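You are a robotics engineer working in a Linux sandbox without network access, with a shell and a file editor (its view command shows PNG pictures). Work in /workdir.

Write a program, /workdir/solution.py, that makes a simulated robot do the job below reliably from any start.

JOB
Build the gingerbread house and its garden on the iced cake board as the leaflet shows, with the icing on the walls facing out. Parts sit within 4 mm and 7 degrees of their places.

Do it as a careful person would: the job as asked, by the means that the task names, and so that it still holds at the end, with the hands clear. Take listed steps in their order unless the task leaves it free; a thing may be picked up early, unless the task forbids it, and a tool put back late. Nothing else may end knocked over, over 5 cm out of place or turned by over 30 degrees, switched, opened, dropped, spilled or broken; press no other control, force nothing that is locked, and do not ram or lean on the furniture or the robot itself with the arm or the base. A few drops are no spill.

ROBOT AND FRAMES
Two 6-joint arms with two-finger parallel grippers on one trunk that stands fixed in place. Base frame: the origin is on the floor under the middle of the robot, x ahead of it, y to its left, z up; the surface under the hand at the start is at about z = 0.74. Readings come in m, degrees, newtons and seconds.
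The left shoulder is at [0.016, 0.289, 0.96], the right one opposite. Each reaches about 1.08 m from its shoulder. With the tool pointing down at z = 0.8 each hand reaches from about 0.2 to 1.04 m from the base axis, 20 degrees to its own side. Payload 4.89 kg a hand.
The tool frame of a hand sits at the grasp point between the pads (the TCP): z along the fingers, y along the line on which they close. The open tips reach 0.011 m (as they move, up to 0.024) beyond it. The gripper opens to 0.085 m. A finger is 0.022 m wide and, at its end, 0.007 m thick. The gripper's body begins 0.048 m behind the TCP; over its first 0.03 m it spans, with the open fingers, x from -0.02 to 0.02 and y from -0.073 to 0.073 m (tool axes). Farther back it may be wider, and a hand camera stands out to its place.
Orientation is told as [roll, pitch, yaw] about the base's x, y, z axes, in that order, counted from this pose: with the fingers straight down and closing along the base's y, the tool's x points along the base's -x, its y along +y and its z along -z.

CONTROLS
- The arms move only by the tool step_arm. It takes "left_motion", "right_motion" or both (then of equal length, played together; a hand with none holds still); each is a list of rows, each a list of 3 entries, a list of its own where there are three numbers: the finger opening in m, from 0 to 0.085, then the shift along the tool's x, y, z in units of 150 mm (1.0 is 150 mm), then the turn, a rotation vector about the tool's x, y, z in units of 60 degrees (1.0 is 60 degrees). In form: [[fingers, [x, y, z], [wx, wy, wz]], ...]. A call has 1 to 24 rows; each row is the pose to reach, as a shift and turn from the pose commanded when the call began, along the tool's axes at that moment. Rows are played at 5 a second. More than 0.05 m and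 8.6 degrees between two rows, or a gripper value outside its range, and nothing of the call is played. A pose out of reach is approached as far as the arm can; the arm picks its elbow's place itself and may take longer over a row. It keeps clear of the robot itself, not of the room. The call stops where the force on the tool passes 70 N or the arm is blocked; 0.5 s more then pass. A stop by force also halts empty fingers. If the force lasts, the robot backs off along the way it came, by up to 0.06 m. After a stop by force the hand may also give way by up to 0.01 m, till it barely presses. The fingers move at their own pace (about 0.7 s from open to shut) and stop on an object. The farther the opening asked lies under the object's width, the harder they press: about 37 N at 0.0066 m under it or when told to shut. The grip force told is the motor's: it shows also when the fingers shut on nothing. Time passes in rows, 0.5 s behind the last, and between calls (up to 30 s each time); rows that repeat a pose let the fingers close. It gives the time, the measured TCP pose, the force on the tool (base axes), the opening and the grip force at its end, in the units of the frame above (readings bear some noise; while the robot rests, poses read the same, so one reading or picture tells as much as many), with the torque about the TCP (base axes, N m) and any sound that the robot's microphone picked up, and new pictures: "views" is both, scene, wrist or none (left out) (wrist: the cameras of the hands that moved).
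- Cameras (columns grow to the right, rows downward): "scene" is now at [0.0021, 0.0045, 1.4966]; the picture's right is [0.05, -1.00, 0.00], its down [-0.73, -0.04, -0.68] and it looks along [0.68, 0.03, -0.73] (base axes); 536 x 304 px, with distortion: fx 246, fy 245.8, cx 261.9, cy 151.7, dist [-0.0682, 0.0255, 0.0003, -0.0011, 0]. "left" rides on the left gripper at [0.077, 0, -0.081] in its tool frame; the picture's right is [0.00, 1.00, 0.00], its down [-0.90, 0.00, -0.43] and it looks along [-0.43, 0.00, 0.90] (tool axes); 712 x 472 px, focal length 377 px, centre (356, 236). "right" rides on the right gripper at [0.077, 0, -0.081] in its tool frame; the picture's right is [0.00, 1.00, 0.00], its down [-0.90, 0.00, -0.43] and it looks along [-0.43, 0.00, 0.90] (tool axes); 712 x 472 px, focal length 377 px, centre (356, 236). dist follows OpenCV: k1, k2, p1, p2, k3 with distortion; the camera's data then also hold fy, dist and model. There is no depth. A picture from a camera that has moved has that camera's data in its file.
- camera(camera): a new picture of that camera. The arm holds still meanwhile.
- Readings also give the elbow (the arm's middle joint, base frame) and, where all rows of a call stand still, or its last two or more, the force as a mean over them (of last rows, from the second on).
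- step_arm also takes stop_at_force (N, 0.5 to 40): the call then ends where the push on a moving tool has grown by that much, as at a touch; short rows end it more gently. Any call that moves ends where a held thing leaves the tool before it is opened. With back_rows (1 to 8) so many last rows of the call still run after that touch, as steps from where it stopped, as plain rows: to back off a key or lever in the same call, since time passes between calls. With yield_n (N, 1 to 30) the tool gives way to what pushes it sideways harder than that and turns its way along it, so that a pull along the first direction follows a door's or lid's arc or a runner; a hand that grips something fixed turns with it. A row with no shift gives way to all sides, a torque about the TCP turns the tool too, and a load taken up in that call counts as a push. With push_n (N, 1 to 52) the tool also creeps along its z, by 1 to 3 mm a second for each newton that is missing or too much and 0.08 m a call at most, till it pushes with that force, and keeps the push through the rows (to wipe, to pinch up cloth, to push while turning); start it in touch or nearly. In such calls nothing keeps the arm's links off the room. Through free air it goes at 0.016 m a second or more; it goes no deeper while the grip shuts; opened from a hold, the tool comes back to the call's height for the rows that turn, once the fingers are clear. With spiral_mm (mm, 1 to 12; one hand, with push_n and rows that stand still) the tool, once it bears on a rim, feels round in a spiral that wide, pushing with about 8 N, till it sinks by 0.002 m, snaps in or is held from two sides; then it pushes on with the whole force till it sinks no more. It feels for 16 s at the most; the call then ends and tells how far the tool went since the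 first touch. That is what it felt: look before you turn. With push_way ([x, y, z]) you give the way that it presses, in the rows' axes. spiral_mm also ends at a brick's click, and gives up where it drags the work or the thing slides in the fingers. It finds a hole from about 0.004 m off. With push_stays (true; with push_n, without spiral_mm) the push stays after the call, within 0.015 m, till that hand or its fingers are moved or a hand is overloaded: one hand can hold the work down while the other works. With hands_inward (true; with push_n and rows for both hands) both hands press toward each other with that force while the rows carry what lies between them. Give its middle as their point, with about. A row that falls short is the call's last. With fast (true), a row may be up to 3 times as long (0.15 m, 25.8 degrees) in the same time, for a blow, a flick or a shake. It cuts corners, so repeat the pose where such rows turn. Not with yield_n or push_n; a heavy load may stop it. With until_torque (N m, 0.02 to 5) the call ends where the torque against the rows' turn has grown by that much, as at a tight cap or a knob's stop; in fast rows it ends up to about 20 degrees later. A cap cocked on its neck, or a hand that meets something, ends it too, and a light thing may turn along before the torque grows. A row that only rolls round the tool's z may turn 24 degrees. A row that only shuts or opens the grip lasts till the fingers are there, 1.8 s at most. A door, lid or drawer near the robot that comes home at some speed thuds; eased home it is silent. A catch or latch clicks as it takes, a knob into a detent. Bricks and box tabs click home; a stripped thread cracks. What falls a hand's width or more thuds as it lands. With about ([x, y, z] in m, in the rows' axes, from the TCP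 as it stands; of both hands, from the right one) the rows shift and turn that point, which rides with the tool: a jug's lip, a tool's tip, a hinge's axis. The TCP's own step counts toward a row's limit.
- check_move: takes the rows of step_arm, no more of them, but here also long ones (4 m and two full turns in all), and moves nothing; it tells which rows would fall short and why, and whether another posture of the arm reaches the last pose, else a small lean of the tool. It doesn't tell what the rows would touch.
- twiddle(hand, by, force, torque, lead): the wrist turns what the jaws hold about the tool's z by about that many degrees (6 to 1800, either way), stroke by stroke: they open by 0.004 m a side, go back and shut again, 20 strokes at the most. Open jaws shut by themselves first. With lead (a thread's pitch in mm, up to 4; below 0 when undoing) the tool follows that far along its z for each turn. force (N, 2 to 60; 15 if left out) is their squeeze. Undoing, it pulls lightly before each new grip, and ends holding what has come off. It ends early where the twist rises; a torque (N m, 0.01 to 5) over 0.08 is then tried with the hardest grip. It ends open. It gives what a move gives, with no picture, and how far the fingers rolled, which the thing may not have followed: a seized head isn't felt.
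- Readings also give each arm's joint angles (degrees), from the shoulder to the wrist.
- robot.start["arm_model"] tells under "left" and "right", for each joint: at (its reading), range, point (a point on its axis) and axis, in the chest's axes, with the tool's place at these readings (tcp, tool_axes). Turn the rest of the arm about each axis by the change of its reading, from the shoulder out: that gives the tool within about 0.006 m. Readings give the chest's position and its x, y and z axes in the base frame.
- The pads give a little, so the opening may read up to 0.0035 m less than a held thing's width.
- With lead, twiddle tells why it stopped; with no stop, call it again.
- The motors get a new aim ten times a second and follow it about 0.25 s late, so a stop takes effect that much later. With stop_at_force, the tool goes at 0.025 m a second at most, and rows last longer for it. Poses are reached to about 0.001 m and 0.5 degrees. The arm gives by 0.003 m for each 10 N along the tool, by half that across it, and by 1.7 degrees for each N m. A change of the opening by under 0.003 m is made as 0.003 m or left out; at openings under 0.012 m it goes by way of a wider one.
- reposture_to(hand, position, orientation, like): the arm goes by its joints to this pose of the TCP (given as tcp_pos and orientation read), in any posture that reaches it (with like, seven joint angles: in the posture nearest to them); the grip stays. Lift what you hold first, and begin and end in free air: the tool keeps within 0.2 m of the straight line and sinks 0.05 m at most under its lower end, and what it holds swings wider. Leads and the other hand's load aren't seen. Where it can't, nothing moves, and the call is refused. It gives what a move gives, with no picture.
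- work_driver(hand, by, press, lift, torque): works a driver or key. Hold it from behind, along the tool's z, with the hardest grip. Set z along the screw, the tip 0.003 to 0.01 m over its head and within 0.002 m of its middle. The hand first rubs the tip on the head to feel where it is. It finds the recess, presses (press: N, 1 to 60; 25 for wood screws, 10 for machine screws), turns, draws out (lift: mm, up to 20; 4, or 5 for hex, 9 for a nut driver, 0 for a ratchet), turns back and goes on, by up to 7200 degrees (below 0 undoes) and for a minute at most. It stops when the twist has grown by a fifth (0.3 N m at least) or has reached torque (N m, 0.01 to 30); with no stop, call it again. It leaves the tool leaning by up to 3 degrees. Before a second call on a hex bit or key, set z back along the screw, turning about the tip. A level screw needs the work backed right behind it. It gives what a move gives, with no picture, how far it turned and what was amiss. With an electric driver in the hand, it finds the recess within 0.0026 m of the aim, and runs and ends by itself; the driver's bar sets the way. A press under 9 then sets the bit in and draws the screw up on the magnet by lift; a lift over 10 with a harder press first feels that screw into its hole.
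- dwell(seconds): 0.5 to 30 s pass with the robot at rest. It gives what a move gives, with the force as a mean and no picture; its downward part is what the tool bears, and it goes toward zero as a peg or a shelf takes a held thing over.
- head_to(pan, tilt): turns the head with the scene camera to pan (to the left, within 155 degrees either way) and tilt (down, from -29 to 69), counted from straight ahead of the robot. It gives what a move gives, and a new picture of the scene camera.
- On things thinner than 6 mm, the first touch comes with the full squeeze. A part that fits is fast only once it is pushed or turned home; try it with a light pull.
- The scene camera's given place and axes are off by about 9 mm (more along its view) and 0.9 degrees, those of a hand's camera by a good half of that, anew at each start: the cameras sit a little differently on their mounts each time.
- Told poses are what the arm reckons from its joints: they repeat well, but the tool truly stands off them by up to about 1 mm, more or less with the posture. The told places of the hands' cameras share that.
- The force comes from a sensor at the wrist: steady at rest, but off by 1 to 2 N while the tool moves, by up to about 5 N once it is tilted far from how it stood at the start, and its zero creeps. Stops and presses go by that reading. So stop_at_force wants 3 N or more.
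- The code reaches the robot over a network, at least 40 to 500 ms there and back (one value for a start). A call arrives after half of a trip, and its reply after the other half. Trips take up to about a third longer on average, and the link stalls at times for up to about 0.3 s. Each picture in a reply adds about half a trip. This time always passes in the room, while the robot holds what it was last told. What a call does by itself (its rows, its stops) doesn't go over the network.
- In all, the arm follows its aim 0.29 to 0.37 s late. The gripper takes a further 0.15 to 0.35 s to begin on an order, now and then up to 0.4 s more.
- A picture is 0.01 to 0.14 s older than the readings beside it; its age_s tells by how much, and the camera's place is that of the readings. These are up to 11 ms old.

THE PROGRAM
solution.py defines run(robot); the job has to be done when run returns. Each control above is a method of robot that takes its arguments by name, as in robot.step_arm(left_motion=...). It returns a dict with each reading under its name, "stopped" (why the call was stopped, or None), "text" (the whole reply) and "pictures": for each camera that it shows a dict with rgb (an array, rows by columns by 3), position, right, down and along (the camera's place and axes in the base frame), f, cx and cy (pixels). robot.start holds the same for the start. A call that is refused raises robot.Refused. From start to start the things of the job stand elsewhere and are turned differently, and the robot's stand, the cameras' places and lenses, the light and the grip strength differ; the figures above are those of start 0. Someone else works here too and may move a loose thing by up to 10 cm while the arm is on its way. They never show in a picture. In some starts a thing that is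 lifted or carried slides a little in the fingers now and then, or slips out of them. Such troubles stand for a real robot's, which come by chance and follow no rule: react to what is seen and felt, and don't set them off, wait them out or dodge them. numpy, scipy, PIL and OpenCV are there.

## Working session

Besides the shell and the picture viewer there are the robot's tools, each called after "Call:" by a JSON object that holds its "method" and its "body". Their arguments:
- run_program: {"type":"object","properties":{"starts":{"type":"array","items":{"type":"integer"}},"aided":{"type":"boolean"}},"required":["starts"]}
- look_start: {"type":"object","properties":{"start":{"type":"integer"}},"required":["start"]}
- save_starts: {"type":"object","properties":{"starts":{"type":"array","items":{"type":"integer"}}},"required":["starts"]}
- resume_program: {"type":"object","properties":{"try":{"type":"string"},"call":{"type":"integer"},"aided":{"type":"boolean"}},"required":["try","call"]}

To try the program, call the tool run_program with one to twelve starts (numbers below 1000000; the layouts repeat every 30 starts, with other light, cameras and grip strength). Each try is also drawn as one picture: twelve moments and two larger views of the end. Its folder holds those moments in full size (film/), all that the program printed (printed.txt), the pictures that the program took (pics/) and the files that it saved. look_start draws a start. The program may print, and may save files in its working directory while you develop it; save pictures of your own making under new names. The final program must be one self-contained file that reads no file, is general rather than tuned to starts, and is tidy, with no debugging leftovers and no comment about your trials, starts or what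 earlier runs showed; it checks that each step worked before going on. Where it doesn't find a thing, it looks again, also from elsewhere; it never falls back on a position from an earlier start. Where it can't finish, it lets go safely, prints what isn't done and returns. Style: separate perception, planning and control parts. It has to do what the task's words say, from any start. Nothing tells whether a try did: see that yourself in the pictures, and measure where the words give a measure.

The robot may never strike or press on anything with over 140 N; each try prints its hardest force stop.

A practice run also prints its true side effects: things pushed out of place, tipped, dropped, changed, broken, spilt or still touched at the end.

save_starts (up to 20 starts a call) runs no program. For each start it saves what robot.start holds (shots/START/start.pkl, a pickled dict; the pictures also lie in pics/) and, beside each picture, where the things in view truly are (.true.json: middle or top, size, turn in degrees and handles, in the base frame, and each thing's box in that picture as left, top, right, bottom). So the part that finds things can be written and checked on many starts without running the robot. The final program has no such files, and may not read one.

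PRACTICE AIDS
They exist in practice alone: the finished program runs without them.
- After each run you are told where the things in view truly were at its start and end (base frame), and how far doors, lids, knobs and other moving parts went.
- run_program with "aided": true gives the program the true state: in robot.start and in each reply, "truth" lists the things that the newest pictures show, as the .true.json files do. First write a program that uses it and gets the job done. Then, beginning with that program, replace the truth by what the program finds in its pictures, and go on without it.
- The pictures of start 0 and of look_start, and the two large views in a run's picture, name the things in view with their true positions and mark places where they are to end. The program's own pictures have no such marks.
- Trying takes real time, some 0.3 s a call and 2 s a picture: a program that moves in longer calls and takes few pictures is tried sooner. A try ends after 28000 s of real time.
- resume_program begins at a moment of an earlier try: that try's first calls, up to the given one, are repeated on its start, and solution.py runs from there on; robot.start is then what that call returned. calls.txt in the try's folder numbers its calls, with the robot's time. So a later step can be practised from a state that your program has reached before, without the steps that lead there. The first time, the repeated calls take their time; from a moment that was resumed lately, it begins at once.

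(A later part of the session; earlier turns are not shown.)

```bash
cd /workdir; cat src/60_job*
```

```text
# ======================================================================================
# The job
# ======================================================================================

class BoardMoved(Trouble):
    """The board doesn't show where it should."""


class Surveyor:
    """Takes the cameras to where they are needed, and keeps the world up to date."""

    ROUND_BOARD = (25, 46), (-35, 75), (-60, 42), (-115, 50)
    ROUND_TRAY = (-65, 55), (-15, 72), (10, 48), (55, 55)
    BESIDE_BOARD = (0, 0.33, 0), (-0.1, 0.38, 20), (0.08, 0.28, -20), (-0.15, 0.1, 10)

    def __init__(self, world, crew):
        self.world, self.crew = world, crew

    def survey(self):
        """Calibrates the hands' cameras, and finds the board and the parts."""
        world, seen = self.world, self.find_board()
        for ahead, out, twist in self.BESIDE_BOARD:
            carvings = self.look_beside_board(ahead, out, twist)
            for arm, carving in zip(self.crew.arms, carvings):
                seen[arm] = seen[arm][:len(self.ROUND_BOARD)] + carving.views
            self.take_stock(carvings)
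            if not any(world.lacking(kind) for kind in world.kinds.values()):
                break
        freedoms = [level_freedom(part.middle(), [part], (2, 2, 0.5), 2) for part in world.stock]
        freedoms.append(own_freedom(world.board, (1, 1, 0.3), (0.02, 0.02, 0.3)))
        fit_cameras(seen, [world.board, *world.stock], world.scene(), freedoms, (3, 2), 1.5)

    def find_board(self):
        """Finds the board roughly from the head, then exactly; gives each hand's views of it."""
        board = self.world.board
        for view, distance in zip(self.crew.head_views(), itertools.cycle((0.3, 0.36))):
            board.pose = board_candidate([view], board.shape, (0.65, 0), 0.6,
                                         TABLE_Z + BOARD_HEIGHT * MM)
            seen = {}
            if board.pose is not None and all(self.calibrate(arm, seen, distance)
                                              for arm in self.crew.arms):
                return seen
        raise Trouble("the cake board can't be made out")

    def calibrate(self, arm, seen, distance):
        """Looks at the board from several sides to learn its place and the camera's."""
        board = self.world.board
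        self.crew.park(self.crew.other(arm))
        views = self.crew.look_around(arm, board.pose[:3, 3], distance, self.ROUND_BOARD)
        starts, spread = [board.pose], ((1, 1, 0.3), (0.01, 0.01, 0.3))
        if not seen:
            starts, spread = board_guesses(views, board), ((15, 15, 0.6), (0.01, 0.01, 4))

        def attempt(start):
            board.pose = start
            for reaches in ((24, 24, 14, 8), (14, 8, 4, 2)):
                freedoms = [own_freedom(board, *spread)]
                fit_cameras({arm: views}, [board], [board], freedoms, reaches, 6)
            return agreement(views, [board], [board])

        seen[arm] = views
        return len(views) > 2 and keep_best(attempt, starts, [board, arm.mount, *views], 0.72)

    def follow_board(self, arm):
        """Finds the board again, with all that stands on it."""
        world, site = self.world, self.world.site()
        self.crew.park_both()
        views = self.crew.look_around(arm, world.board.pose[:3, 3], 0.38, self.ROUND_BOARD)

        def attempt(start):
            motion = start @ inverse(world.board.pose)
            for body in site:
                body.pose = motion @ body.pose
            for reaches in ((24, 14, 8), (8, 4, 2)):
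                fit(views, site, world.scene(), [world.site_freedom(15, 4)], reaches)
            return agreement(views, site, world.scene())

        starts = [world.board.pose, *board_guesses(views, world.board)]
        if not keep_best(attempt, starts, site, 0.6):
            raise Trouble("the cake board can't be made out")

    def look_over(self, arm, spot, twist):
        centre = np.array([*spot[:2], self.world.table_z + 0.03])
        angles = [(azimuth + twist, elevation) for azimuth, elevation in self.ROUND_TRAY]
        return Carving(self.crew.look_around(arm, centre, 0.36, angles), centre, 0.26)

    def look_beside_board(self, ahead, out, twist):
        self.crew.park_both()
        middle = self.world.board.pose[:2, 3]
        return [self.look_over(arm, middle + (ahead, arm.outward * out), twist)
                for arm in self.crew.arms]

    def take_stock(self, carvings, hints=()):
        """Adds to the stock the lacking parts that the carvings show; hints are likely parts."""
        world, carvings = self.world, [carving for carving in carvings if carving.views]
        for rack in RACKS:
            slots = [(world.kinds[name], x, y) for name, x, y in rack]
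            if not world.slots(slots[0][0]):
                parts, holders = find_rack(carvings, slots, world.table_z)
                world.stock += distinct(parts, world.stock)
                world.holders += holders
        for kind in world.kinds.values():
            if world.lacking(kind) > 0:
                likely = world.slots(kind) + [hint.pose for hint in hints if hint.kind is kind]
                world.stock += find_parts(carvings, kind, world.lacking(kind), world.scene(),
                                          world.table_z, likely)

    def look_for(self, kind, poses, twist):
        """Searches for a lacking part: round these poses, then all about the board."""
        hints, carvings = [Part(kind.shape, frame, kind) for frame in poses], []
        for spot in [hint.middle() for hint in hints]:
            if self.world.lacking(kind) > 0 and not (carvings and carvings[0].covers(spot, 0.12)):
                self.crew.park_both()
                carvings = [self.look_over(self.crew.arms[int(spot[1] < 0)], spot, twist)]
                self.take_stock(carvings, hints)
        for ahead, out, own_twist in self.BESIDE_BOARD:
            if self.world.lacking(kind) > 0:
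                self.take_stock(self.look_beside_board(ahead, out, own_twist + twist), hints)

    def pin_down(self, arm, part):
        """Looks at a part from close by; gives by how many millimetres it was off."""
        view, scene, before = self.crew.view(arm), self.world.scene(), part.corners()
        freedom = level_freedom(part.middle(), [part], (2, 2, 0.4), (0.5, 0.5, 2))
        fit([view], [part], scene, [freedom], (8, 4, 3, 2))
        if agreement([view], [part], scene) * coverage([view], part, scene) < 0.3:
            raise Trouble(f"the {part.kind.name} isn't where it was")
        return np.linalg.norm(part.corners() - before, axis=1).max() / MM

    def measure(self, arms, loose=(), play=0.5):
        """Looks with these hands and brings the site, the hands and their loads up to date."""
        world, seen = self.world, {arm: self.crew.view(arm) for arm in arms}
        views, scene, site = list(seen.values()), world.scene(), world.site()
        carriers = [arm for arm in arms if arm.load]
        freedoms = [world.site_freedom(1, 0.4)]
        freedoms += [Freedom(0.7, 0.12, (view.pose, [view] + [arm.load] * (arm in carriers)))
                     for arm, view in seen.items()]
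        fit(views, site, scene, freedoms, (6, 3))
        if agreement(views, site, scene) < 0.5:
            raise BoardMoved("the cake board isn't where it was")
        for arm in carriers:
            if find_in_hand(views, arm, scene) < 0.2:
                raise Trouble(f"the {arm.load.kind.name} doesn't sit in the fingers as it should")
            freedoms.append(hold_freedom(arm.pose, arm.width, arm.load, 0.25))
        freedoms += [level_freedom(part.middle(), [part], play, 1.5 * play) for part in loose]
        fit(views, site + [arm.load for arm in carriers], scene, freedoms,
            (6, 3, 2) if play > 1 else (3, 2))
        for arm, view in seen.items():
            arm.offset = inverse(arm.told) @ view.pose @ inverse(arm.mount.pose)
            if arm.load:
                arm.hold = inverse(arm.pose) @ arm.load.pose
        return views

    def inspect(self):
        """Looks the work over from all round, and takes back what doesn't sit in its place."""
        world, views = self.world, []
        for arm in self.crew.arms:
            self.crew.park_both()
            views += self.crew.look_around(arm, world.board.pose[:3, 3] + 0.05 * Z, 0.31,
                                           self.ROUND_BOARD)
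        freedoms = [world.site_freedom(1, 0.4), *(own_freedom(view, 0.7, 0.12) for view in views)]
        fit(views, world.site(), world.scene(), freedoms, (6, 3))
        if agreement(views, world.site(), world.scene()) < 0.5:
            self.follow_board(self.crew.arms[0])
            return
        freedoms += [level_freedom(part.middle(), [part], 1, 1.5) for part in world.built.values()]
        fit(views, world.site(), world.scene(), freedoms, (4, 2))
        for place, part in list(world.built.items()):
            if coverage(views, part, world.scene()) < 0.5:
                del world.built[place]
            elif not world.fits(place, part) and not world.carries(place):
                world.take_out(place)


class Builder:
    """Puts the parts in their places, one after the other."""

    def __init__(self, robot):
        self.world = World()
        self.crew = Crew(robot, self.world)
        self.surveyor = Surveyor(self.world, self.crew)

    def post_watcher(self, plan):
        """Brings the other hand to where its camera will see the part go in."""
        arm, watcher, kind = plan.arm, self.crew.other(plan.arm), plan.part.kind
        seat = self.world.seat(plan.place) @ turn(Z, plan.turn)
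        ghost = Body(kind.shape, seat @ shift(z=kind.entry + HOVER))
        put, hover = seat @ plan.grip.frame, ghost.pose @ plan.grip.frame
        away = put @ shift(z=-stand_off(kind.shape, plan.grip))
        stances = [Stance(arm.kinematics, frame, wide(plan.grip))
                   for frame in (put, away, shift(z=30) @ hover)]
        goals = viewpoints(self.crew.room(watcher, stances, [ghost]), watcher, self.world.scene(),
                           plan, [ghost.pose, seat])
        return self.crew.try_travel(watcher, goals[:4], FULLY_OPEN)

    def fetch(self, plan):
        """Lines the hand up over the part, grips it and lifts it."""
        arm, part, grip = plan.arm, plan.part, plan.grip
        over = grip.frame @ shift(z=-stand_off(part.shape, grip))
        self.crew.travel(arm, part.pose @ over, wide(grip))
        plan.watched = self.post_watcher(plan)
        if not plan.watched:
            self.crew.park(self.crew.other(arm))
        for _ in range(4):
            if self.surveyor.pin_down(arm, part) < 2:
                break
            arm.glide(part.pose @ over, 25, 5, look=True)
        plan.origin = part.pose
        arm.take(part, grip)
        seated = self.world.misfit(plan.place, part)[0] < 20
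        way, height = (part.pose[:3, 2], part.kind.entry + HOVER) if seated else (Z, 40)
        arm.lift(way, height)

    def carry(self, plan):
        """Takes the part to over its place, following the board if that has been moved."""
        arm, watcher = plan.arm, self.crew.other(plan.arm)
        hover = turn(Z, plan.turn) @ shift(z=plan.part.kind.entry + HOVER)
        for _ in range(3):
            try:
                if plan.watched:
                    self.surveyor.measure([watcher])
                goal = self.world.seat(plan.place) @ hover @ inverse(arm.hold)
                self.crew.travel(arm, goal, look=True)
                plan.watched = plan.watched or self.post_watcher(plan)
                self.surveyor.measure(self.crew.arms, self.world.supports(plan.place))
                return
            except BoardMoved:
                self.surveyor.follow_board(watcher)
                plan.watched = self.post_watcher(plan)
        raise Trouble("the cake board doesn't stay in view")

    def put_in(self, plan):
        """Lines the part up and lowers it till it sits; if it catches, tries a little aside."""
        arm, part, kind = plan.arm, plan.part, plan.part.kind

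        def measure():
            self.surveyor.measure(self.crew.arms, self.world.supports(plan.place))

        def seat():
            return nearest_turn(kind, self.world.seat(plan.place), part.pose)

        def tool(height, aside=(0, 0)):
            return seat() @ shift(*aside, height) @ inverse(arm.hold)

        def short_of_seat():
            corners = kind.shape.corners * (not kind.round)
            return (apply(inverse(seat()) @ part.pose, corners) - corners)[:, 2].max() / MM

        for aside in ((0, 0), (0, 0), (1, 0), (-1, 0), (0, 1), (0, -1)):
            if gap(arm.pose, tool(kind.entry + HOVER))[1] > 3:
                arm.glide(tool(kind.entry + HOVER), 25, 4, look=True)
                measure()
            if arm.settle(tool(kind.entry + 3, aside), 20, 4):
                arm.lower(tool(2, aside), tool(-0.3, aside), look=True)
            measure()
            if short_of_seat() < 1.6:
                return
            arm.glide(tool(kind.entry + 6), 20, look=True)
            measure()
        raise Trouble(f"the {kind.name} doesn't go into its place")

    def release(self, plan):
        """Lets go of the part and sees that it stays in its place."""
        world, part = self.world, plan.part
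        plan.arm.let_go(plan.grip, look=True)
        world.build_in(plan.place, part)
        views = self.surveyor.measure(self.crew.arms, [part], play=2)
        if not world.fits(plan.place, part) or coverage(views, part, world.scene()) < 0.5:
            world.take_out(plan.place)
            raise Trouble(f"the {part.kind.name} doesn't seem to sit in its place")

    def put_back(self, plan):
        """Sets a held part down where it came from or, if there is no way, where it is."""
        arm, home = plan.arm, plan.origin @ inverse(plan.arm.hold)
        self.crew.park(self.crew.other(arm))
        if self.crew.try_travel(arm, [shift(z=height) @ home for height in (40, 80)]):
            arm.settle(shift(z=25) @ home, 20, 4)
        else:
            home = pose(Z * (self.world.table_z - arm.load.corners()[:, 2].min())) @ arm.pose
        arm.lower(shift(z=2) @ home, home)
        arm.let_go(plan.grip)

    def recover(self, plan, twist):
        """Frees the hand, and finds out where the part is now."""
        if plan.arm.load:
            self.put_back(plan)
        if plan.part in self.world.stock:
            self.crew.park_both()
            self.world.stock.remove(plan.part)
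            poses = [plan.part.pose, plan.origin, self.world.seat(plan.place)]
            self.surveyor.look_for(plan.part.kind, poses, twist)

    def fill(self, place):
        """Gets a part into a place, starting afresh if a step goes wrong."""
        world, plan, failures = self.world, None, []
        for twist in (0, 0, 15, -15, 8, -8):
            try:
                if plan:
                    self.recover(plan, twist)
                elif not world.spares(place.kind):
                    self.surveyor.look_for(place.kind, [world.seat(place)], twist)
                if world.accept(place):
                    return
                plan = choose_plan(world, self.crew.arms, place, failures)
                if not plan:
                    return
                failures.append((plan.arm, plan.grip))
                for step in (self.fetch, self.carry, self.put_in, self.release):
                    step(plan)
                return
            except Trouble as trouble:
                print(f"Trouble: {trouble}.")
        if plan and plan.arm.load:
            self.put_back(plan)

    def build(self):
        """Works through the leaflet, then sees to what an inspection finds amiss."""
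        self.surveyor.survey()
        for _ in range(2):
            for place in self.world.vacant():
                if all(support in self.world.built for support in place.supports):
                    self.fill(place)
            self.surveyor.inspect()
            if not self.world.vacant():
                break

    def stand_clear(self):
        for arm in self.crew.arms:
            if arm.load:
                down = pose(Z * (self.world.table_z - arm.load.corners()[:, 2].min())) @ arm.pose
                arm.forget_load()
                arm.lower(down, down)
                arm.fingers(min(FULLY_OPEN, round(arm.width) + 10))
        self.crew.park_both()

    def report(self):
        world = self.world
        for place in world.places:
            if place not in world.built:
                print(f"Not done: the place of a {place.kind.name} isn't filled.")
            elif not world.fits(place, world.built[place]):
                distance, angle = world.misfit(place, world.built[place])
                print(f"Not done: a {place.kind.name} is {distance:.1f} mm and {angle:.0f}° off.")
        print(f"{len(world.built)} of {len(world.places)} parts are built in.")


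def run(robot):
    builder = Builder(robot)
    for stage in (builder.build, builder.stand_clear):
        try:
            stage()
        except Trouble as trouble:
            print(f"Giving up: {trouble}.")
    builder.report()
```

```bash
cd /workdir; cat src/30_vision*; cat src/35_search*
```

```text
# ======================================================================================
# Perception
# ======================================================================================

# How each material looks, from shade to shine: redness, yellowness and brightness.
SHADES = {
    WHITE: [(0.01, 0.04, 0.42), (-0.01, 0.06, 0.6), (0.01, 0.01, 0.7), (0, 0.01, 2)],
    BLACK: [(0.03, 0.04, 0), (0.01, 0.02, 0.26)],
    LAWN: [(-0.10, 0.28, 0.35), (-0.12, 0.25, 0.75), (-0.11, 0.23, 1.3)],
    STONE: [(0.20, 0.17, 0.3), (0.18, 0.12, 0.7), (0.10, 0.04, 1)],
    GINGER: [(0.27, 0.34, 0.2), (0.21, 0.22, 0.4), (0.20, 0.24, 1.2), (0.14, 0.13, 0.8)],
    CHOCOLATE: [(0.23, 0.16, 0.12), (0.13, 0.07, 0.42), (0.07, 0.03, 0.38), (0.07, 0.02, 0.62)],
    AMBER: [(0.15, 0.28, 0.4), (0.15, 0.30, 0.9), (0.14, 0.35, 1.5)],
    GREEN: [(-0.17, 0.27, 0.05), (-0.19, 0.15, 0.3), (-0.28, 0.25, 0.4), (-0.36, 0.30, 0.8),
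            (-0.26, 0.21, 1.1)],
    RED: [(0.47, 0.34, 0.6), (0.38, 0.13, 1.4), (0.48, 0.05, 1.1), (0.40, 0.03, 0.6)],
    YELLOW: [(0.11, 0.43, 0.6), (0.09, 0.65, 1.2), (0.05, 0.50, 1.5)],
}
LOOKS_LIKE = {STONE: (GINGER, CHOCOLATE, AMBER), GINGER: (AMBER,)}
SHADE_ORIGIN, SHADE_STEP, SHADE_CELLS = (-0.6, -0.3, 0), (0.01, 0.01, 0.05), (130, 120, 36)


@functools.lru_cache(maxsize=None)
def colour_tables():
    """For each material and each cell of the shades: how surely (0 to 255) it is of it."""
    weights = np.float32([1, 1, 0.15])
    cells = np.indices(SHADE_CELLS, np.float32).reshape(3, -1).T
    cells = (cells * np.float32(SHADE_STEP) + np.float32(SHADE_ORIGIN)) * weights
    distance = {}
    for colour, shades in SHADES.items():
        distance[colour], shades = np.float32(np.inf), np.float32(shades) * weights
        for a, b in zip(shades, shades[1:]):
            share = np.clip((cells - a) @ (b - a) / np.sum((b - a) ** 2), 0, 1)[:, None]
            distance[colour] = np.minimum(distance[colour],
                                          np.linalg.norm(cells - a - share * (b - a), axis=1))
    tables = {}
    for colour in SHADES:
        rivals = set(SHADES) - {colour, STONE, *LOOKS_LIKE.get(colour, ())}
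        lead = np.min([distance[rival] for rival in rivals], axis=0) - distance[colour]
        tables[colour] = (255 * np.clip(0.5 + lead / 0.06, 0, 1)).astype(np.uint8)
    return tables


def camera_pose(picture):
    axes = np.array([picture["right"], picture["down"], picture["along"]]).T
    return squared(pose(picture["position"], axes))


def neutral_colour(picture):
    """How the grey table looks to a camera."""
    pixels = np.asarray(picture["rgb"], float)[::4, ::4].reshape(-1, 3)
    grey = (np.ptp(pixels, axis=1) < 0.25 * pixels.max(1)) & (pixels.max(1) < 250)
    grey &= pixels.mean(1) > 0.55 * np.percentile(pixels.mean(1), 85)
    return np.median(pixels[grey], axis=0) if grey.sum() > 200 else np.full(3, 170.0)


class Camera:
    """A pinhole camera at a pose, with the hands that may hide things from it."""

    def __init__(self, picture, frame, hands=()):
        self.pose, self.hands = frame, list(hands)
        self.focal = picture["f"]
        self.centre = np.array([picture["cx"], picture["cy"]]) - 0.5
        self.size = np.array(np.shape(picture["rgb"])[1::-1])

    def project(self, points):
        local = apply(inverse(self.pose), points)
        return local[..., :2] / np.maximum(local[..., 2:], MM) * self.focal + self.centre

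    def shows(self, pixels, margin=0):
        return np.all((pixels >= margin) & (pixels <= self.size - 1 - margin), axis=-1)

    def rays(self, pixels):
        local = np.column_stack([(pixels - self.centre) / self.focal, np.ones(len(pixels))])
        return local @ self.pose[:3, :3].T

    def cast(self, bodies, pixels):
        """Which of the bodies (its index, else -1) and which colour each pixel should show."""
        depth = np.full(len(pixels), np.inf)
        owner, colour = np.full(len(pixels), -1), np.full(len(pixels), WHITE)
        rays, (u, v) = unit(self.rays(pixels)), np.ascontiguousarray(pixels.T)
        for index, body in enumerate([*bodies, *self.hands]):
            to_body = body.middle() - self.pose[:3, 3]
            if to_body @ to_body - np.max(rays @ to_body, initial=0) ** 2 > body.shape.radius ** 2:
                continue
            to_camera = inverse(self.pose) @ body.pose
            eye = inverse(to_camera)[:3, 3]
            for solid in body.shape.solids:
                local = apply(to_camera, solid.vertices)
                if local[:, 2].min() < 10 * MM:
                    continue
                flat = local[:, :2] / local[:, 2:] * self.focal + self.centre
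                (u0, v0), (u1, v1) = flat.min(0), flat.max(0)
                near = np.flatnonzero((u > u0) & (u < u1) & (v > v0) & (v < v1))
                if not len(near):
                    continue
                crossed = crossings(pixels[near], flat[solid.tail], flat[solid.head])
                height = np.sum((solid.anchor - eye) * solid.normal, axis=1)
                front = height < 0
                hit = (solid.borders[front] @ crossed.astype(np.float32)).astype(np.int8) & 1
                slant = np.minimum(solid.normal[front] @ body.pose[:3, :3].T @ rays[near].T, -1e-9)
                reach = np.where(hit, height[front, None] / slant, np.inf).min(0, initial=np.inf)
                closer = reach < np.minimum(depth[near], 3)
                near = near[closer]
                depth[near], owner[near], colour[near] = reach[closer], index, solid.colour
        return owner, colour

    def exposure(self, body, scene, chosen):
        """Where the chosen surface samples of a body show, and how many pixels each covers."""
        faces = body.shape.faces[chosen]
        to_eye = apply(inverse(body.pose), self.pose[:3, 3]) - faces[:, :3]
        facing = np.sum(unit(to_eye) * faces[:, 3:6], axis=1)
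        area = faces[:, 6] * facing / np.sum(to_eye ** 2, axis=1)
        pixels = self.project(apply(body.pose, faces[:, :3]))
        seen = (area > 0) & self.shows(pixels, 3)
        owner, colour = self.cast(scene, pixels[seen])
        seen[seen] = (owner == scene.index(body)) & (colour == body.shape.face_colour[chosen][seen])
        return pixels, seen * area * self.focal ** 2


class View(Camera):
    """A camera with its picture, whose colours are told against the neutral one."""

    def __init__(self, picture, frame, neutral, hands=()):
        super().__init__(picture, frame, hands)
        rgb = (np.asarray(picture["rgb"]) / neutral).astype(np.float32)
        if picture.get("dist") is not None:
            lens = np.array([[self.focal, 0, self.centre[0]], [0, self.focal, self.centre[1]], Z])
            rgb = cv2.undistort(rgb, lens, np.array(picture["dist"], float))
        self.rgb = cv2.GaussianBlur(rgb, (0, 0), 0.7)
        r, g, b = cv2.split(self.rgb)
        shades = (r - g) / (r + g + 0.08), (g - b) / (g + b + 0.08), np.maximum(r, g)
        cells = [((value - origin) / step + 0.5).astype(int)
                 for value, origin, step in zip(shades, SHADE_ORIGIN, SHADE_STEP)]
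        self.cells = np.ravel_multi_index(cells, SHADE_CELLS, mode="clip").astype(np.int32)
        self.masks = {}

    def mask(self, colour):
        """How much each pixel is of this colour, from 0 to 255."""
        if colour not in self.masks:
            self.masks[colour] = colour_tables()[colour][self.cells]
        return self.masks[colour]

    def patches(self, colour):
        """The mask of a colour with lines of icing filled in."""
        if (colour, "filled") not in self.masks:
            mask, disc = self.mask(colour), cv2.getStructuringElement(cv2.MORPH_ELLIPSE, (9, 9))
            self.masks[colour, "filled"] = cv2.morphologyEx(mask, cv2.MORPH_CLOSE, disc)
        return self.masks[colour, "filled"]

    def islands(self, colour):
        """The patches of a colour but for those that, like a floor, run out of the picture."""
        if (colour, "islands") not in self.masks:
            patches = self.patches(colour)
            labels = cv2.connectedComponents((patches > 75).astype(np.uint8))[1]
            rim = np.concatenate([labels[0], labels[-1], labels[:, 0], labels[:, -1]])
            self.masks[colour, "islands"] = patches * ~np.isin(labels, rim)
        return self.masks[colour, "islands"]

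    def unhidden(self):
        """The mask of where no hand stands in the picture."""
        result = np.full(self.rgb.shape[:2], 255, np.uint8)
        for hand in self.hands:
            for solid in hand.shape.solids:
                points = apply(hand.pose, solid.vertices)
                if apply(inverse(self.pose), points)[:, 2].min() > 10 * MM:
                    hull = cv2.convexHull(np.round(self.project(points)).astype(np.int32))
                    cv2.fillConvexPoly(result, hull, 0)
        return cv2.erode(result, np.ones((7, 7), np.uint8))


def sample(image, pixels):
    """Bilinear values of an image at a grid of pixel positions; of a mask, from 0 to 1."""
    values = cv2.remap(image, pixels.astype(np.float32), None, cv2.INTER_LINEAR,
                       borderMode=cv2.BORDER_REPLICATE)
    return values / np.float32(255 if image.dtype == np.uint8 else 1)


class Outline:
    """The points at which a body should stand out from what lies behind it in a view."""

    def __init__(self, view, body, scene):
        self.view, self.body = view, body
        edges = body.shape.edges
        to_eye = apply(inverse(body.pose), view.pose[:3, 3]) - edges[:, :3]
        left, right = (np.sum(to_eye * edges[:, k:k + 3], axis=1) > 0 for k in (6, 9))
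        pixels = view.project(apply(body.pose, edges[:, :3]))
        keep = (left != right) & view.shows(pixels, 4) & (body.shape.edge_colour != BLACK)
        edges, pixels, colour = edges[keep], pixels[keep], body.shape.edge_colour[keep]
        forward = edges[:, 3:6] * np.where(left[keep], MM, -MM)[:, None]
        along = view.project(apply(body.pose, edges[:, :3] + forward)) - pixels
        outward = unit(along)[:, ::-1] * (-1, 1)
        probes = pixels + np.array([-2.5, -0.3, 0.3, 2.5])[:, None, None] * outward
        owner, seen = (a.reshape(4, -1) for a in view.cast(scene, probes.reshape(-1, 2)))
        keep = ((owner[1] == scene.index(body)) & np.all(seen[:2] == colour, axis=0)
                & np.all((seen[2:] != colour) & (seen[2:] != BLACK), axis=0))
        rounded = edges[:, :3] - body.shape.bevel * unit(edges[:, 6:9] + edges[:, 9:12])
        self.points, self.outward, self.colour = rounded[keep], outward[keep], colour[keep]
        self.weight = np.minimum(1, edges[keep, 12] * np.linalg.norm(along[keep], axis=1) * 0.7)
        self.found = np.zeros(len(self.points), bool)
        self.target = pixels[keep]

    def pixels(self):
        return self.view.project(apply(self.body.pose, self.points))

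    def match(self, reach):
        """Looks for the colour step within so many pixels across each point."""
        if not len(self.points):
            return
        steps = np.arange(-reach - 4, reach + 4.25, 0.5)
        pixels = self.pixels()
        line = pixels[:, None] + steps[:, None] * self.outward[:, None]
        sideways = self.outward[:, None, ::-1] * (1, -1)
        rgb = sum(sample(self.view.rgb, line + k * sideways) for k in (-1, 0, 1)) / 3
        own = np.zeros(line.shape[:2], np.float32)
        for colour in np.unique(self.colour):
            own[self.colour == colour] = sample(self.view.mask(colour), line[self.colour == colour])
        own = ndimage.uniform_filter1d(own, 7, axis=1)
        dark = ndimage.uniform_filter1d(sample(self.view.mask(BLACK), line), 7, axis=1)
        slope = np.linalg.norm(rgb[:, 8:-6] - rgb[:, 6:-8], axis=2)
        before, here, after = slope[:, :-2], slope[:, 1:-1], slope[:, 2:]
        contrast = own[:, 3:-13] - own[:, 13:-3]
        valid = (here >= before) & (here > after) & (contrast > 0.3) & (dark[:, 13:-3] < 0.6)
        offsets = steps[8:-8]
        merit = valid * contrast * here / (here + 0.08) * np.exp(-0.5 * (offsets / reach) ** 2)
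        best = np.arange(len(merit)), merit.argmax(1)
        bend = np.minimum(before[best] - 2 * here[best] + after[best], -1e-6)
        offset = offsets[best[1]] + np.clip(0.25 * (before[best] - after[best]) / bend, -0.5, 0.5)
        self.found = merit[best] > 0.05
        self.target = pixels + offset[:, None] * self.outward

    def errors(self):
        return np.sum((self.target - self.pixels()) * self.outward, axis=1)

    def gradients(self):
        """The points in the base frame, and the pixels that each moves outward per metre."""
        points = apply(self.body.pose, self.points)
        local = apply(inverse(self.view.pose), points)
        inward = -np.sum(self.outward * local[:, :2], axis=1) / local[:, 2]
        gradient = np.column_stack([self.outward, inward]) * self.view.focal / local[:, 2:]
        return points, gradient @ self.view.pose[:3, :3].T


class Freedom:
    """Six unknowns of a fit. They move each group (frame, members) along that frame's axes."""

    def __init__(self, millimetres, degrees, *groups):
        self.spread = np.r_[np.ones(3) * millimetres * MM, np.radians(np.ones(3) * degrees)]
        self.groups = [(frame.copy(), members) for frame, members in groups]
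        self.value = np.zeros(6)

    def columns(self, outline, points, gradient):
        result = np.zeros((len(points), 6))
        for frame, members in self.groups:
            sign = (outline.body in members) - (outline.view in members)
            if sign:
                moment = np.cross(points - frame[:3, 3], gradient)
                result += sign * np.hstack([gradient @ frame[:3, :3], moment @ frame[:3, :3]])
        return result * self.spread

    def advance(self, step):
        self.value += step
        motion = step * self.spread
        for frame, members in self.groups:
            change = frame @ pose(motion[:3], spin(motion[3:])) @ inverse(frame)
            for member in members:
                member.pose = squared(change @ member.pose)


def own_freedom(thing, millimetres, degrees):
    return Freedom(millimetres, degrees, (thing.pose, [thing]))


def level_freedom(point, members, millimetres, degrees):
    """A freedom along the base's axes, turning about a point."""
    return Freedom(millimetres, degrees, (pose(point), members))


def fit(views, bodies, scene, freedoms, reaches=(10, 5, 3, 2)):
    """Moves bodies and cameras within their freedoms till the outlines lie on the pictures."""
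    for reach in reaches:
        outlines = [Outline(view, body, scene) for view in views for body in bodies]
        for outline in outlines:
            outline.match(reach)
        for scale in (0.6 * reach, 0.35 * reach, 0.25 * reach):
            normal = np.eye(6 * len(freedoms))
            pull = -np.concatenate([freedom.value for freedom in freedoms])
            for outline in outlines:
                if outline.found.any():
                    errors, (points, gradient) = outline.errors(), outline.gradients()
                    weight = outline.found * outline.weight / (1 + (errors / scale) ** 2) ** 2
                    rows = np.hstack([f.columns(outline, points, gradient) for f in freedoms])
                    weighted = rows.T * weight / max(1.0, 0.3 * reach) ** 2
                    normal += weighted @ rows
                    pull += weighted @ errors
            for freedom, step in zip(freedoms, np.linalg.solve(normal, pull).reshape(-1, 6)):
                freedom.advance(step)


def agreement(views, bodies, scene):
    """The share of the bodies' expected outlines that the pictures bear out."""
    good, total = 0.0, 3.0
    for view, body in itertools.product(views, bodies):
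        outline = Outline(view, body, scene)
        outline.match(3)
        good += outline.weight @ (outline.found & (np.abs(outline.errors()) < 1.5))
        total += outline.weight.sum()
    return good / total


def spread_out(body, count):
    """Indices of about so many of a body's surface samples."""
    total = len(body.shape.faces)
    return np.random.default_rng(0).permutation(total)[:count]


def coverage(views, body, scene):
    """The share of a body's surface in view that has the right colour."""
    good, total, chosen = 0.0, 1.0, spread_out(body, 240)
    colours = body.shape.face_colour[chosen]
    for view in views:
        pixels, area = view.exposure(body, scene, chosen)
        for colour in np.unique(colours):
            good += (area * (colours == colour)) @ sample(view.patches(colour), pixels[None])[0]
        total += area.sum()
    return good / total


@dataclass(eq=False)
class Part(Body):
    kind: Kind


def icing_match(views, part, scene):
    """From -1 to 1: how well the icing shows where it should, and only there. 0 if unseen."""
    x, _, z, _, side = (part.shape.faces[:, :5] / (MM, MM, MM, 1, 1)).T
    votes = []
    for face, (x0, x1), (z0, z1), iced in part.kind.icing:
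        chosen = np.flatnonzero((side * face > 0.9) & (abs(x) > x0) & (abs(x) < x1)
                                & (z > z0) & (z < z1))
        pale, total = 0.0, 1e-6
        for view in views:
            if face * unit(view.pose[:3, 3] - part.middle()) @ part.pose[:3, 1] > 0.25:
                pixels, area = view.exposure(part, scene, chosen)
                pale += area @ (1 - sample(view.mask(GINGER), pixels[None])[0])
                total += area.sum()
        votes.append(min(1, total / 200) * (1 if (pale / total > 0.12) == iced else -1))
    return sum(votes) / max(1, sum(map(abs, votes)))


class Carving:
    """Level layers of a patch of space, each telling where the views agree on a colour."""

    def __init__(self, views, centre, reach, step=2.5 * MM):
        self.views, self.step = views, step
        ticks = np.arange(-reach, reach, step)
        self.grid = np.stack(np.meshgrid(centre[0] + ticks, centre[1] + ticks, [0]), -1)[:, :, 0]
        self.layers = {}

    def covers(self, point, reach):
        return np.linalg.norm(point[:2] - self.grid[..., :2].mean((0, 1))) < reach

    def layer(self, colour, height):
        key = colour, round(height / self.step)
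        if key not in self.layers:
            ayes, noes = 1e-3, 0
            for view in self.views:
                pixels = view.project(self.grid + key[1] * self.step * Z)
                shown = view.shows(pixels) * sample(view.unhidden, pixels)
                ayes += shown * sample(view.islands(colour), pixels)
                noes += shown * (1 - sample(view.patches(colour), pixels))
            support = np.minimum(1, ayes / min(len(self.views), 2.5)) ** 2
            self.layers[key] = (np.exp(-3.5 * noes / (ayes + noes)) * support).astype(np.float32)
        return self.layers[key]

    def kernels(self, points, slabs):
        """For each slab of a turned shape: its inside less a rim around it."""
        half = int(np.abs(points[:, :2]).max() / self.step) + 6
        cells = np.round(points[:, :2] / self.step).astype(int) + half
        insides, rims = [], []
        for slab in slabs:
            inside = np.zeros((2 * half + 1,) * 2, np.uint8)
            inside[cells[slab, 1], cells[slab, 0]] = 1
            inside = cv2.morphologyEx(inside, cv2.MORPH_CLOSE, np.ones((3, 3), np.uint8))
            inside = ndimage.binary_fill_holes(inside)
            distance = cv2.distanceTransform((~inside).astype(np.uint8), cv2.DIST_L2, 3)
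            insides.append(inside)
            rims.append((distance > 1.9) & (distance < 4.5))
        insides, rims = np.array(insides, np.float32), np.array(rims, np.float32)
        return insides / insides.sum() - 0.6 * rims / rims.sum()

    def candidates(self, bodies, headings, count):
        """The likeliest (score, level motion) for bodies that are given round the origin."""
        colour, points = bodies[0].shape.solids[0].colour, []
        for body in bodies:
            faces = body.shape.faces[body.shape.face_colour == colour]
            points.append(apply(body.pose, faces[:, :3] - 1.5 * MM * faces[:, 3:6]))
        points = np.vstack(points)
        low, high = points[:, 2].min(), points[:, 2].max()
        layers = int(np.clip((high - low) / (7 * MM), 1, 6))
        heights = np.linspace(low, high, 2 * layers + 1)[1::2]
        slabs = [np.abs(points[:, 2] - height) < 3.5 * MM for height in heights]
        best = np.full(self.grid.shape[:2], -1.0, np.float32)
        turned = np.zeros_like(best)
        for heading in headings:
            kernels = self.kernels(apply(turn(Z, heading), points), slabs)
            score = sum(cv2.filter2D(self.layer(colour, height), -1, kernel,
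                                     borderType=cv2.BORDER_CONSTANT)
                        for height, kernel in zip(heights, kernels))
            turned[score > best] = heading
            best = np.maximum(best, score)
        found = []
        while len(found) < count and best.max() > 0.12:
            cell = np.unravel_index(best.argmax(), best.shape)
            found.append((best[cell], pose(self.grid[cell]) @ turn(Z, float(turned[cell]))))
            best[np.linalg.norm(self.grid - self.grid[cell], axis=2) < 7 * self.step] = 0
        return found


def overlaps(body, others):
    """Whether a body would take up a good deal of the room that another one takes."""
    cloud = body.cloud()[::5]
    for other in others:
        if np.linalg.norm(body.middle() - other.middle()) < body.shape.radius + other.shape.radius:
            near = cKDTree(other.cloud()).query(cloud, distance_upper_bound=4 * MM)[0]
            if np.isfinite(near).mean() > 0.45:
                return True
    return False


def distinct(parts, known):
    """The parts that overlap neither a known one nor one before them."""
    result = []
    for part in parts:
        if not overlaps(part, known + result):
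            result.append(part)
    return result


def merit(views, part, scene):
    """From 0 to about 1: how well the pictures bear out a part at its pose."""
    return (agreement(views, [part], scene) * coverage(views, part, scene)
            * (1 + 0.3 * icing_match(views, part, scene)))


def try_pose(views, kind, frame, scene, exact):
    """Fits a part near a rough or exact pose, either way round; gives its merit and the part."""
    def fitted(start, reaches):
        part = Part(kind.shape, start, kind)
        tilt, rise = (2, 1) if exact else (8, 6)
        for stage in (reaches, (3, 2)):
            freedom = level_freedom(part.middle(), [part], (5, 5, rise), (tilt, tilt, 8))
            fit(views, [part], scene + [part], [freedom], stage)
        return merit(views, part, scene + [part]), part

    results = [fitted(frame, (8, 5) if exact else (16, 12, 8, 5))]
    if 180 not in kind.turns and results[0][0] > 0.2:
        pivots = [pose()] + [pose(kind.shape.middle)] * int(abs(kind.shape.middle[1]) > 2 * MM)
        results += [fitted(results[0][1].pose @ pivot @ turn(Z, 180) @ inverse(pivot), ())
                    for pivot in pivots]
    return max(results, key=lambda result: result[0])


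def find_rack(carvings, slots, table_z):
    """The parts that stand in a rack with these slots (kind, x, y), and the rack's holders."""
    def filled(frame):
        return [Part(kind.shape, frame @ shift(x, y, table_z / MM + kind.height), kind)
                for kind, x, y in slots]

    candidates = [(score, frame, carving.views) for carving in carvings
                  for score, frame in carving.candidates(filled(pose()), range(0, 360, 4), 2)]
    best = 0.35, [], []
    for _, frame, views in sorted(candidates, key=lambda candidate: -candidate[0]):
        for half_turn in (0, 180):
            parts = filled(frame @ turn(Z, half_turn))
            holders = [Body(part.kind.holder, part.pose) for part in parts]
            scene = parts + holders
            fit(views, parts, scene, [level_freedom(frame[:3, 3], scene, (5, 5, 0.5), (0, 0, 4))])
            fit(views, parts, scene, [own_freedom(part, (1, 0.5, 0.3), 1) for part in parts], (3,))
            merits = np.array([merit(views, part, scene) for part in parts])
            if merits.mean() > best[0]:
                best = merits.mean(), list(itertools.compress(parts, merits > 0.35)), holders
            if best[0] > 0.62:
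                return best[1:]
    return best[1:]


def find_parts(carvings, kind, count, scene, table_z, hints):
    """Up to so many parts of a kind, at the hinted poses or elsewhere in the carvings' patches."""
    parts = [body for body in scene if isinstance(body, Part)]
    tried = [try_pose(carving.views, kind, frame, scene, exact)
             for carving, frame, exact in itertools.product(carvings, hints, (True, False))
             if carving.covers(frame[:3, 3], 0.3)
             and not overlaps(Body(kind.shape, frame), parts)]
    headings = [0] if kind.round else range(0, 180, 6)
    rest = pose(Z * (table_z + kind.height * MM) - kind.shape.middle * (1, 1, 0))
    candidates = [(score, frame @ rest, carving.views) for carving in carvings
                  for score, frame in carving.candidates([Body(kind.shape, rest)], headings, 24)]
    limit = len(tried) + 12
    for _, frame, views in sorted(candidates, key=lambda candidate: -candidate[0]):
        sure = distinct([part for score, part in tried if score > 0.68], parts)
        if len(tried) >= limit or len(sure) >= count and len(tried) > count:
            break
        if not overlaps(Body(kind.shape, frame), parts + sure):
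            tried.append(try_pose(views, kind, frame, scene, kind.holder is not None))
    tried.sort(key=lambda pair: -pair[0])
    return distinct([part for score, part in tried if score > 0.45], parts)[:count]
```

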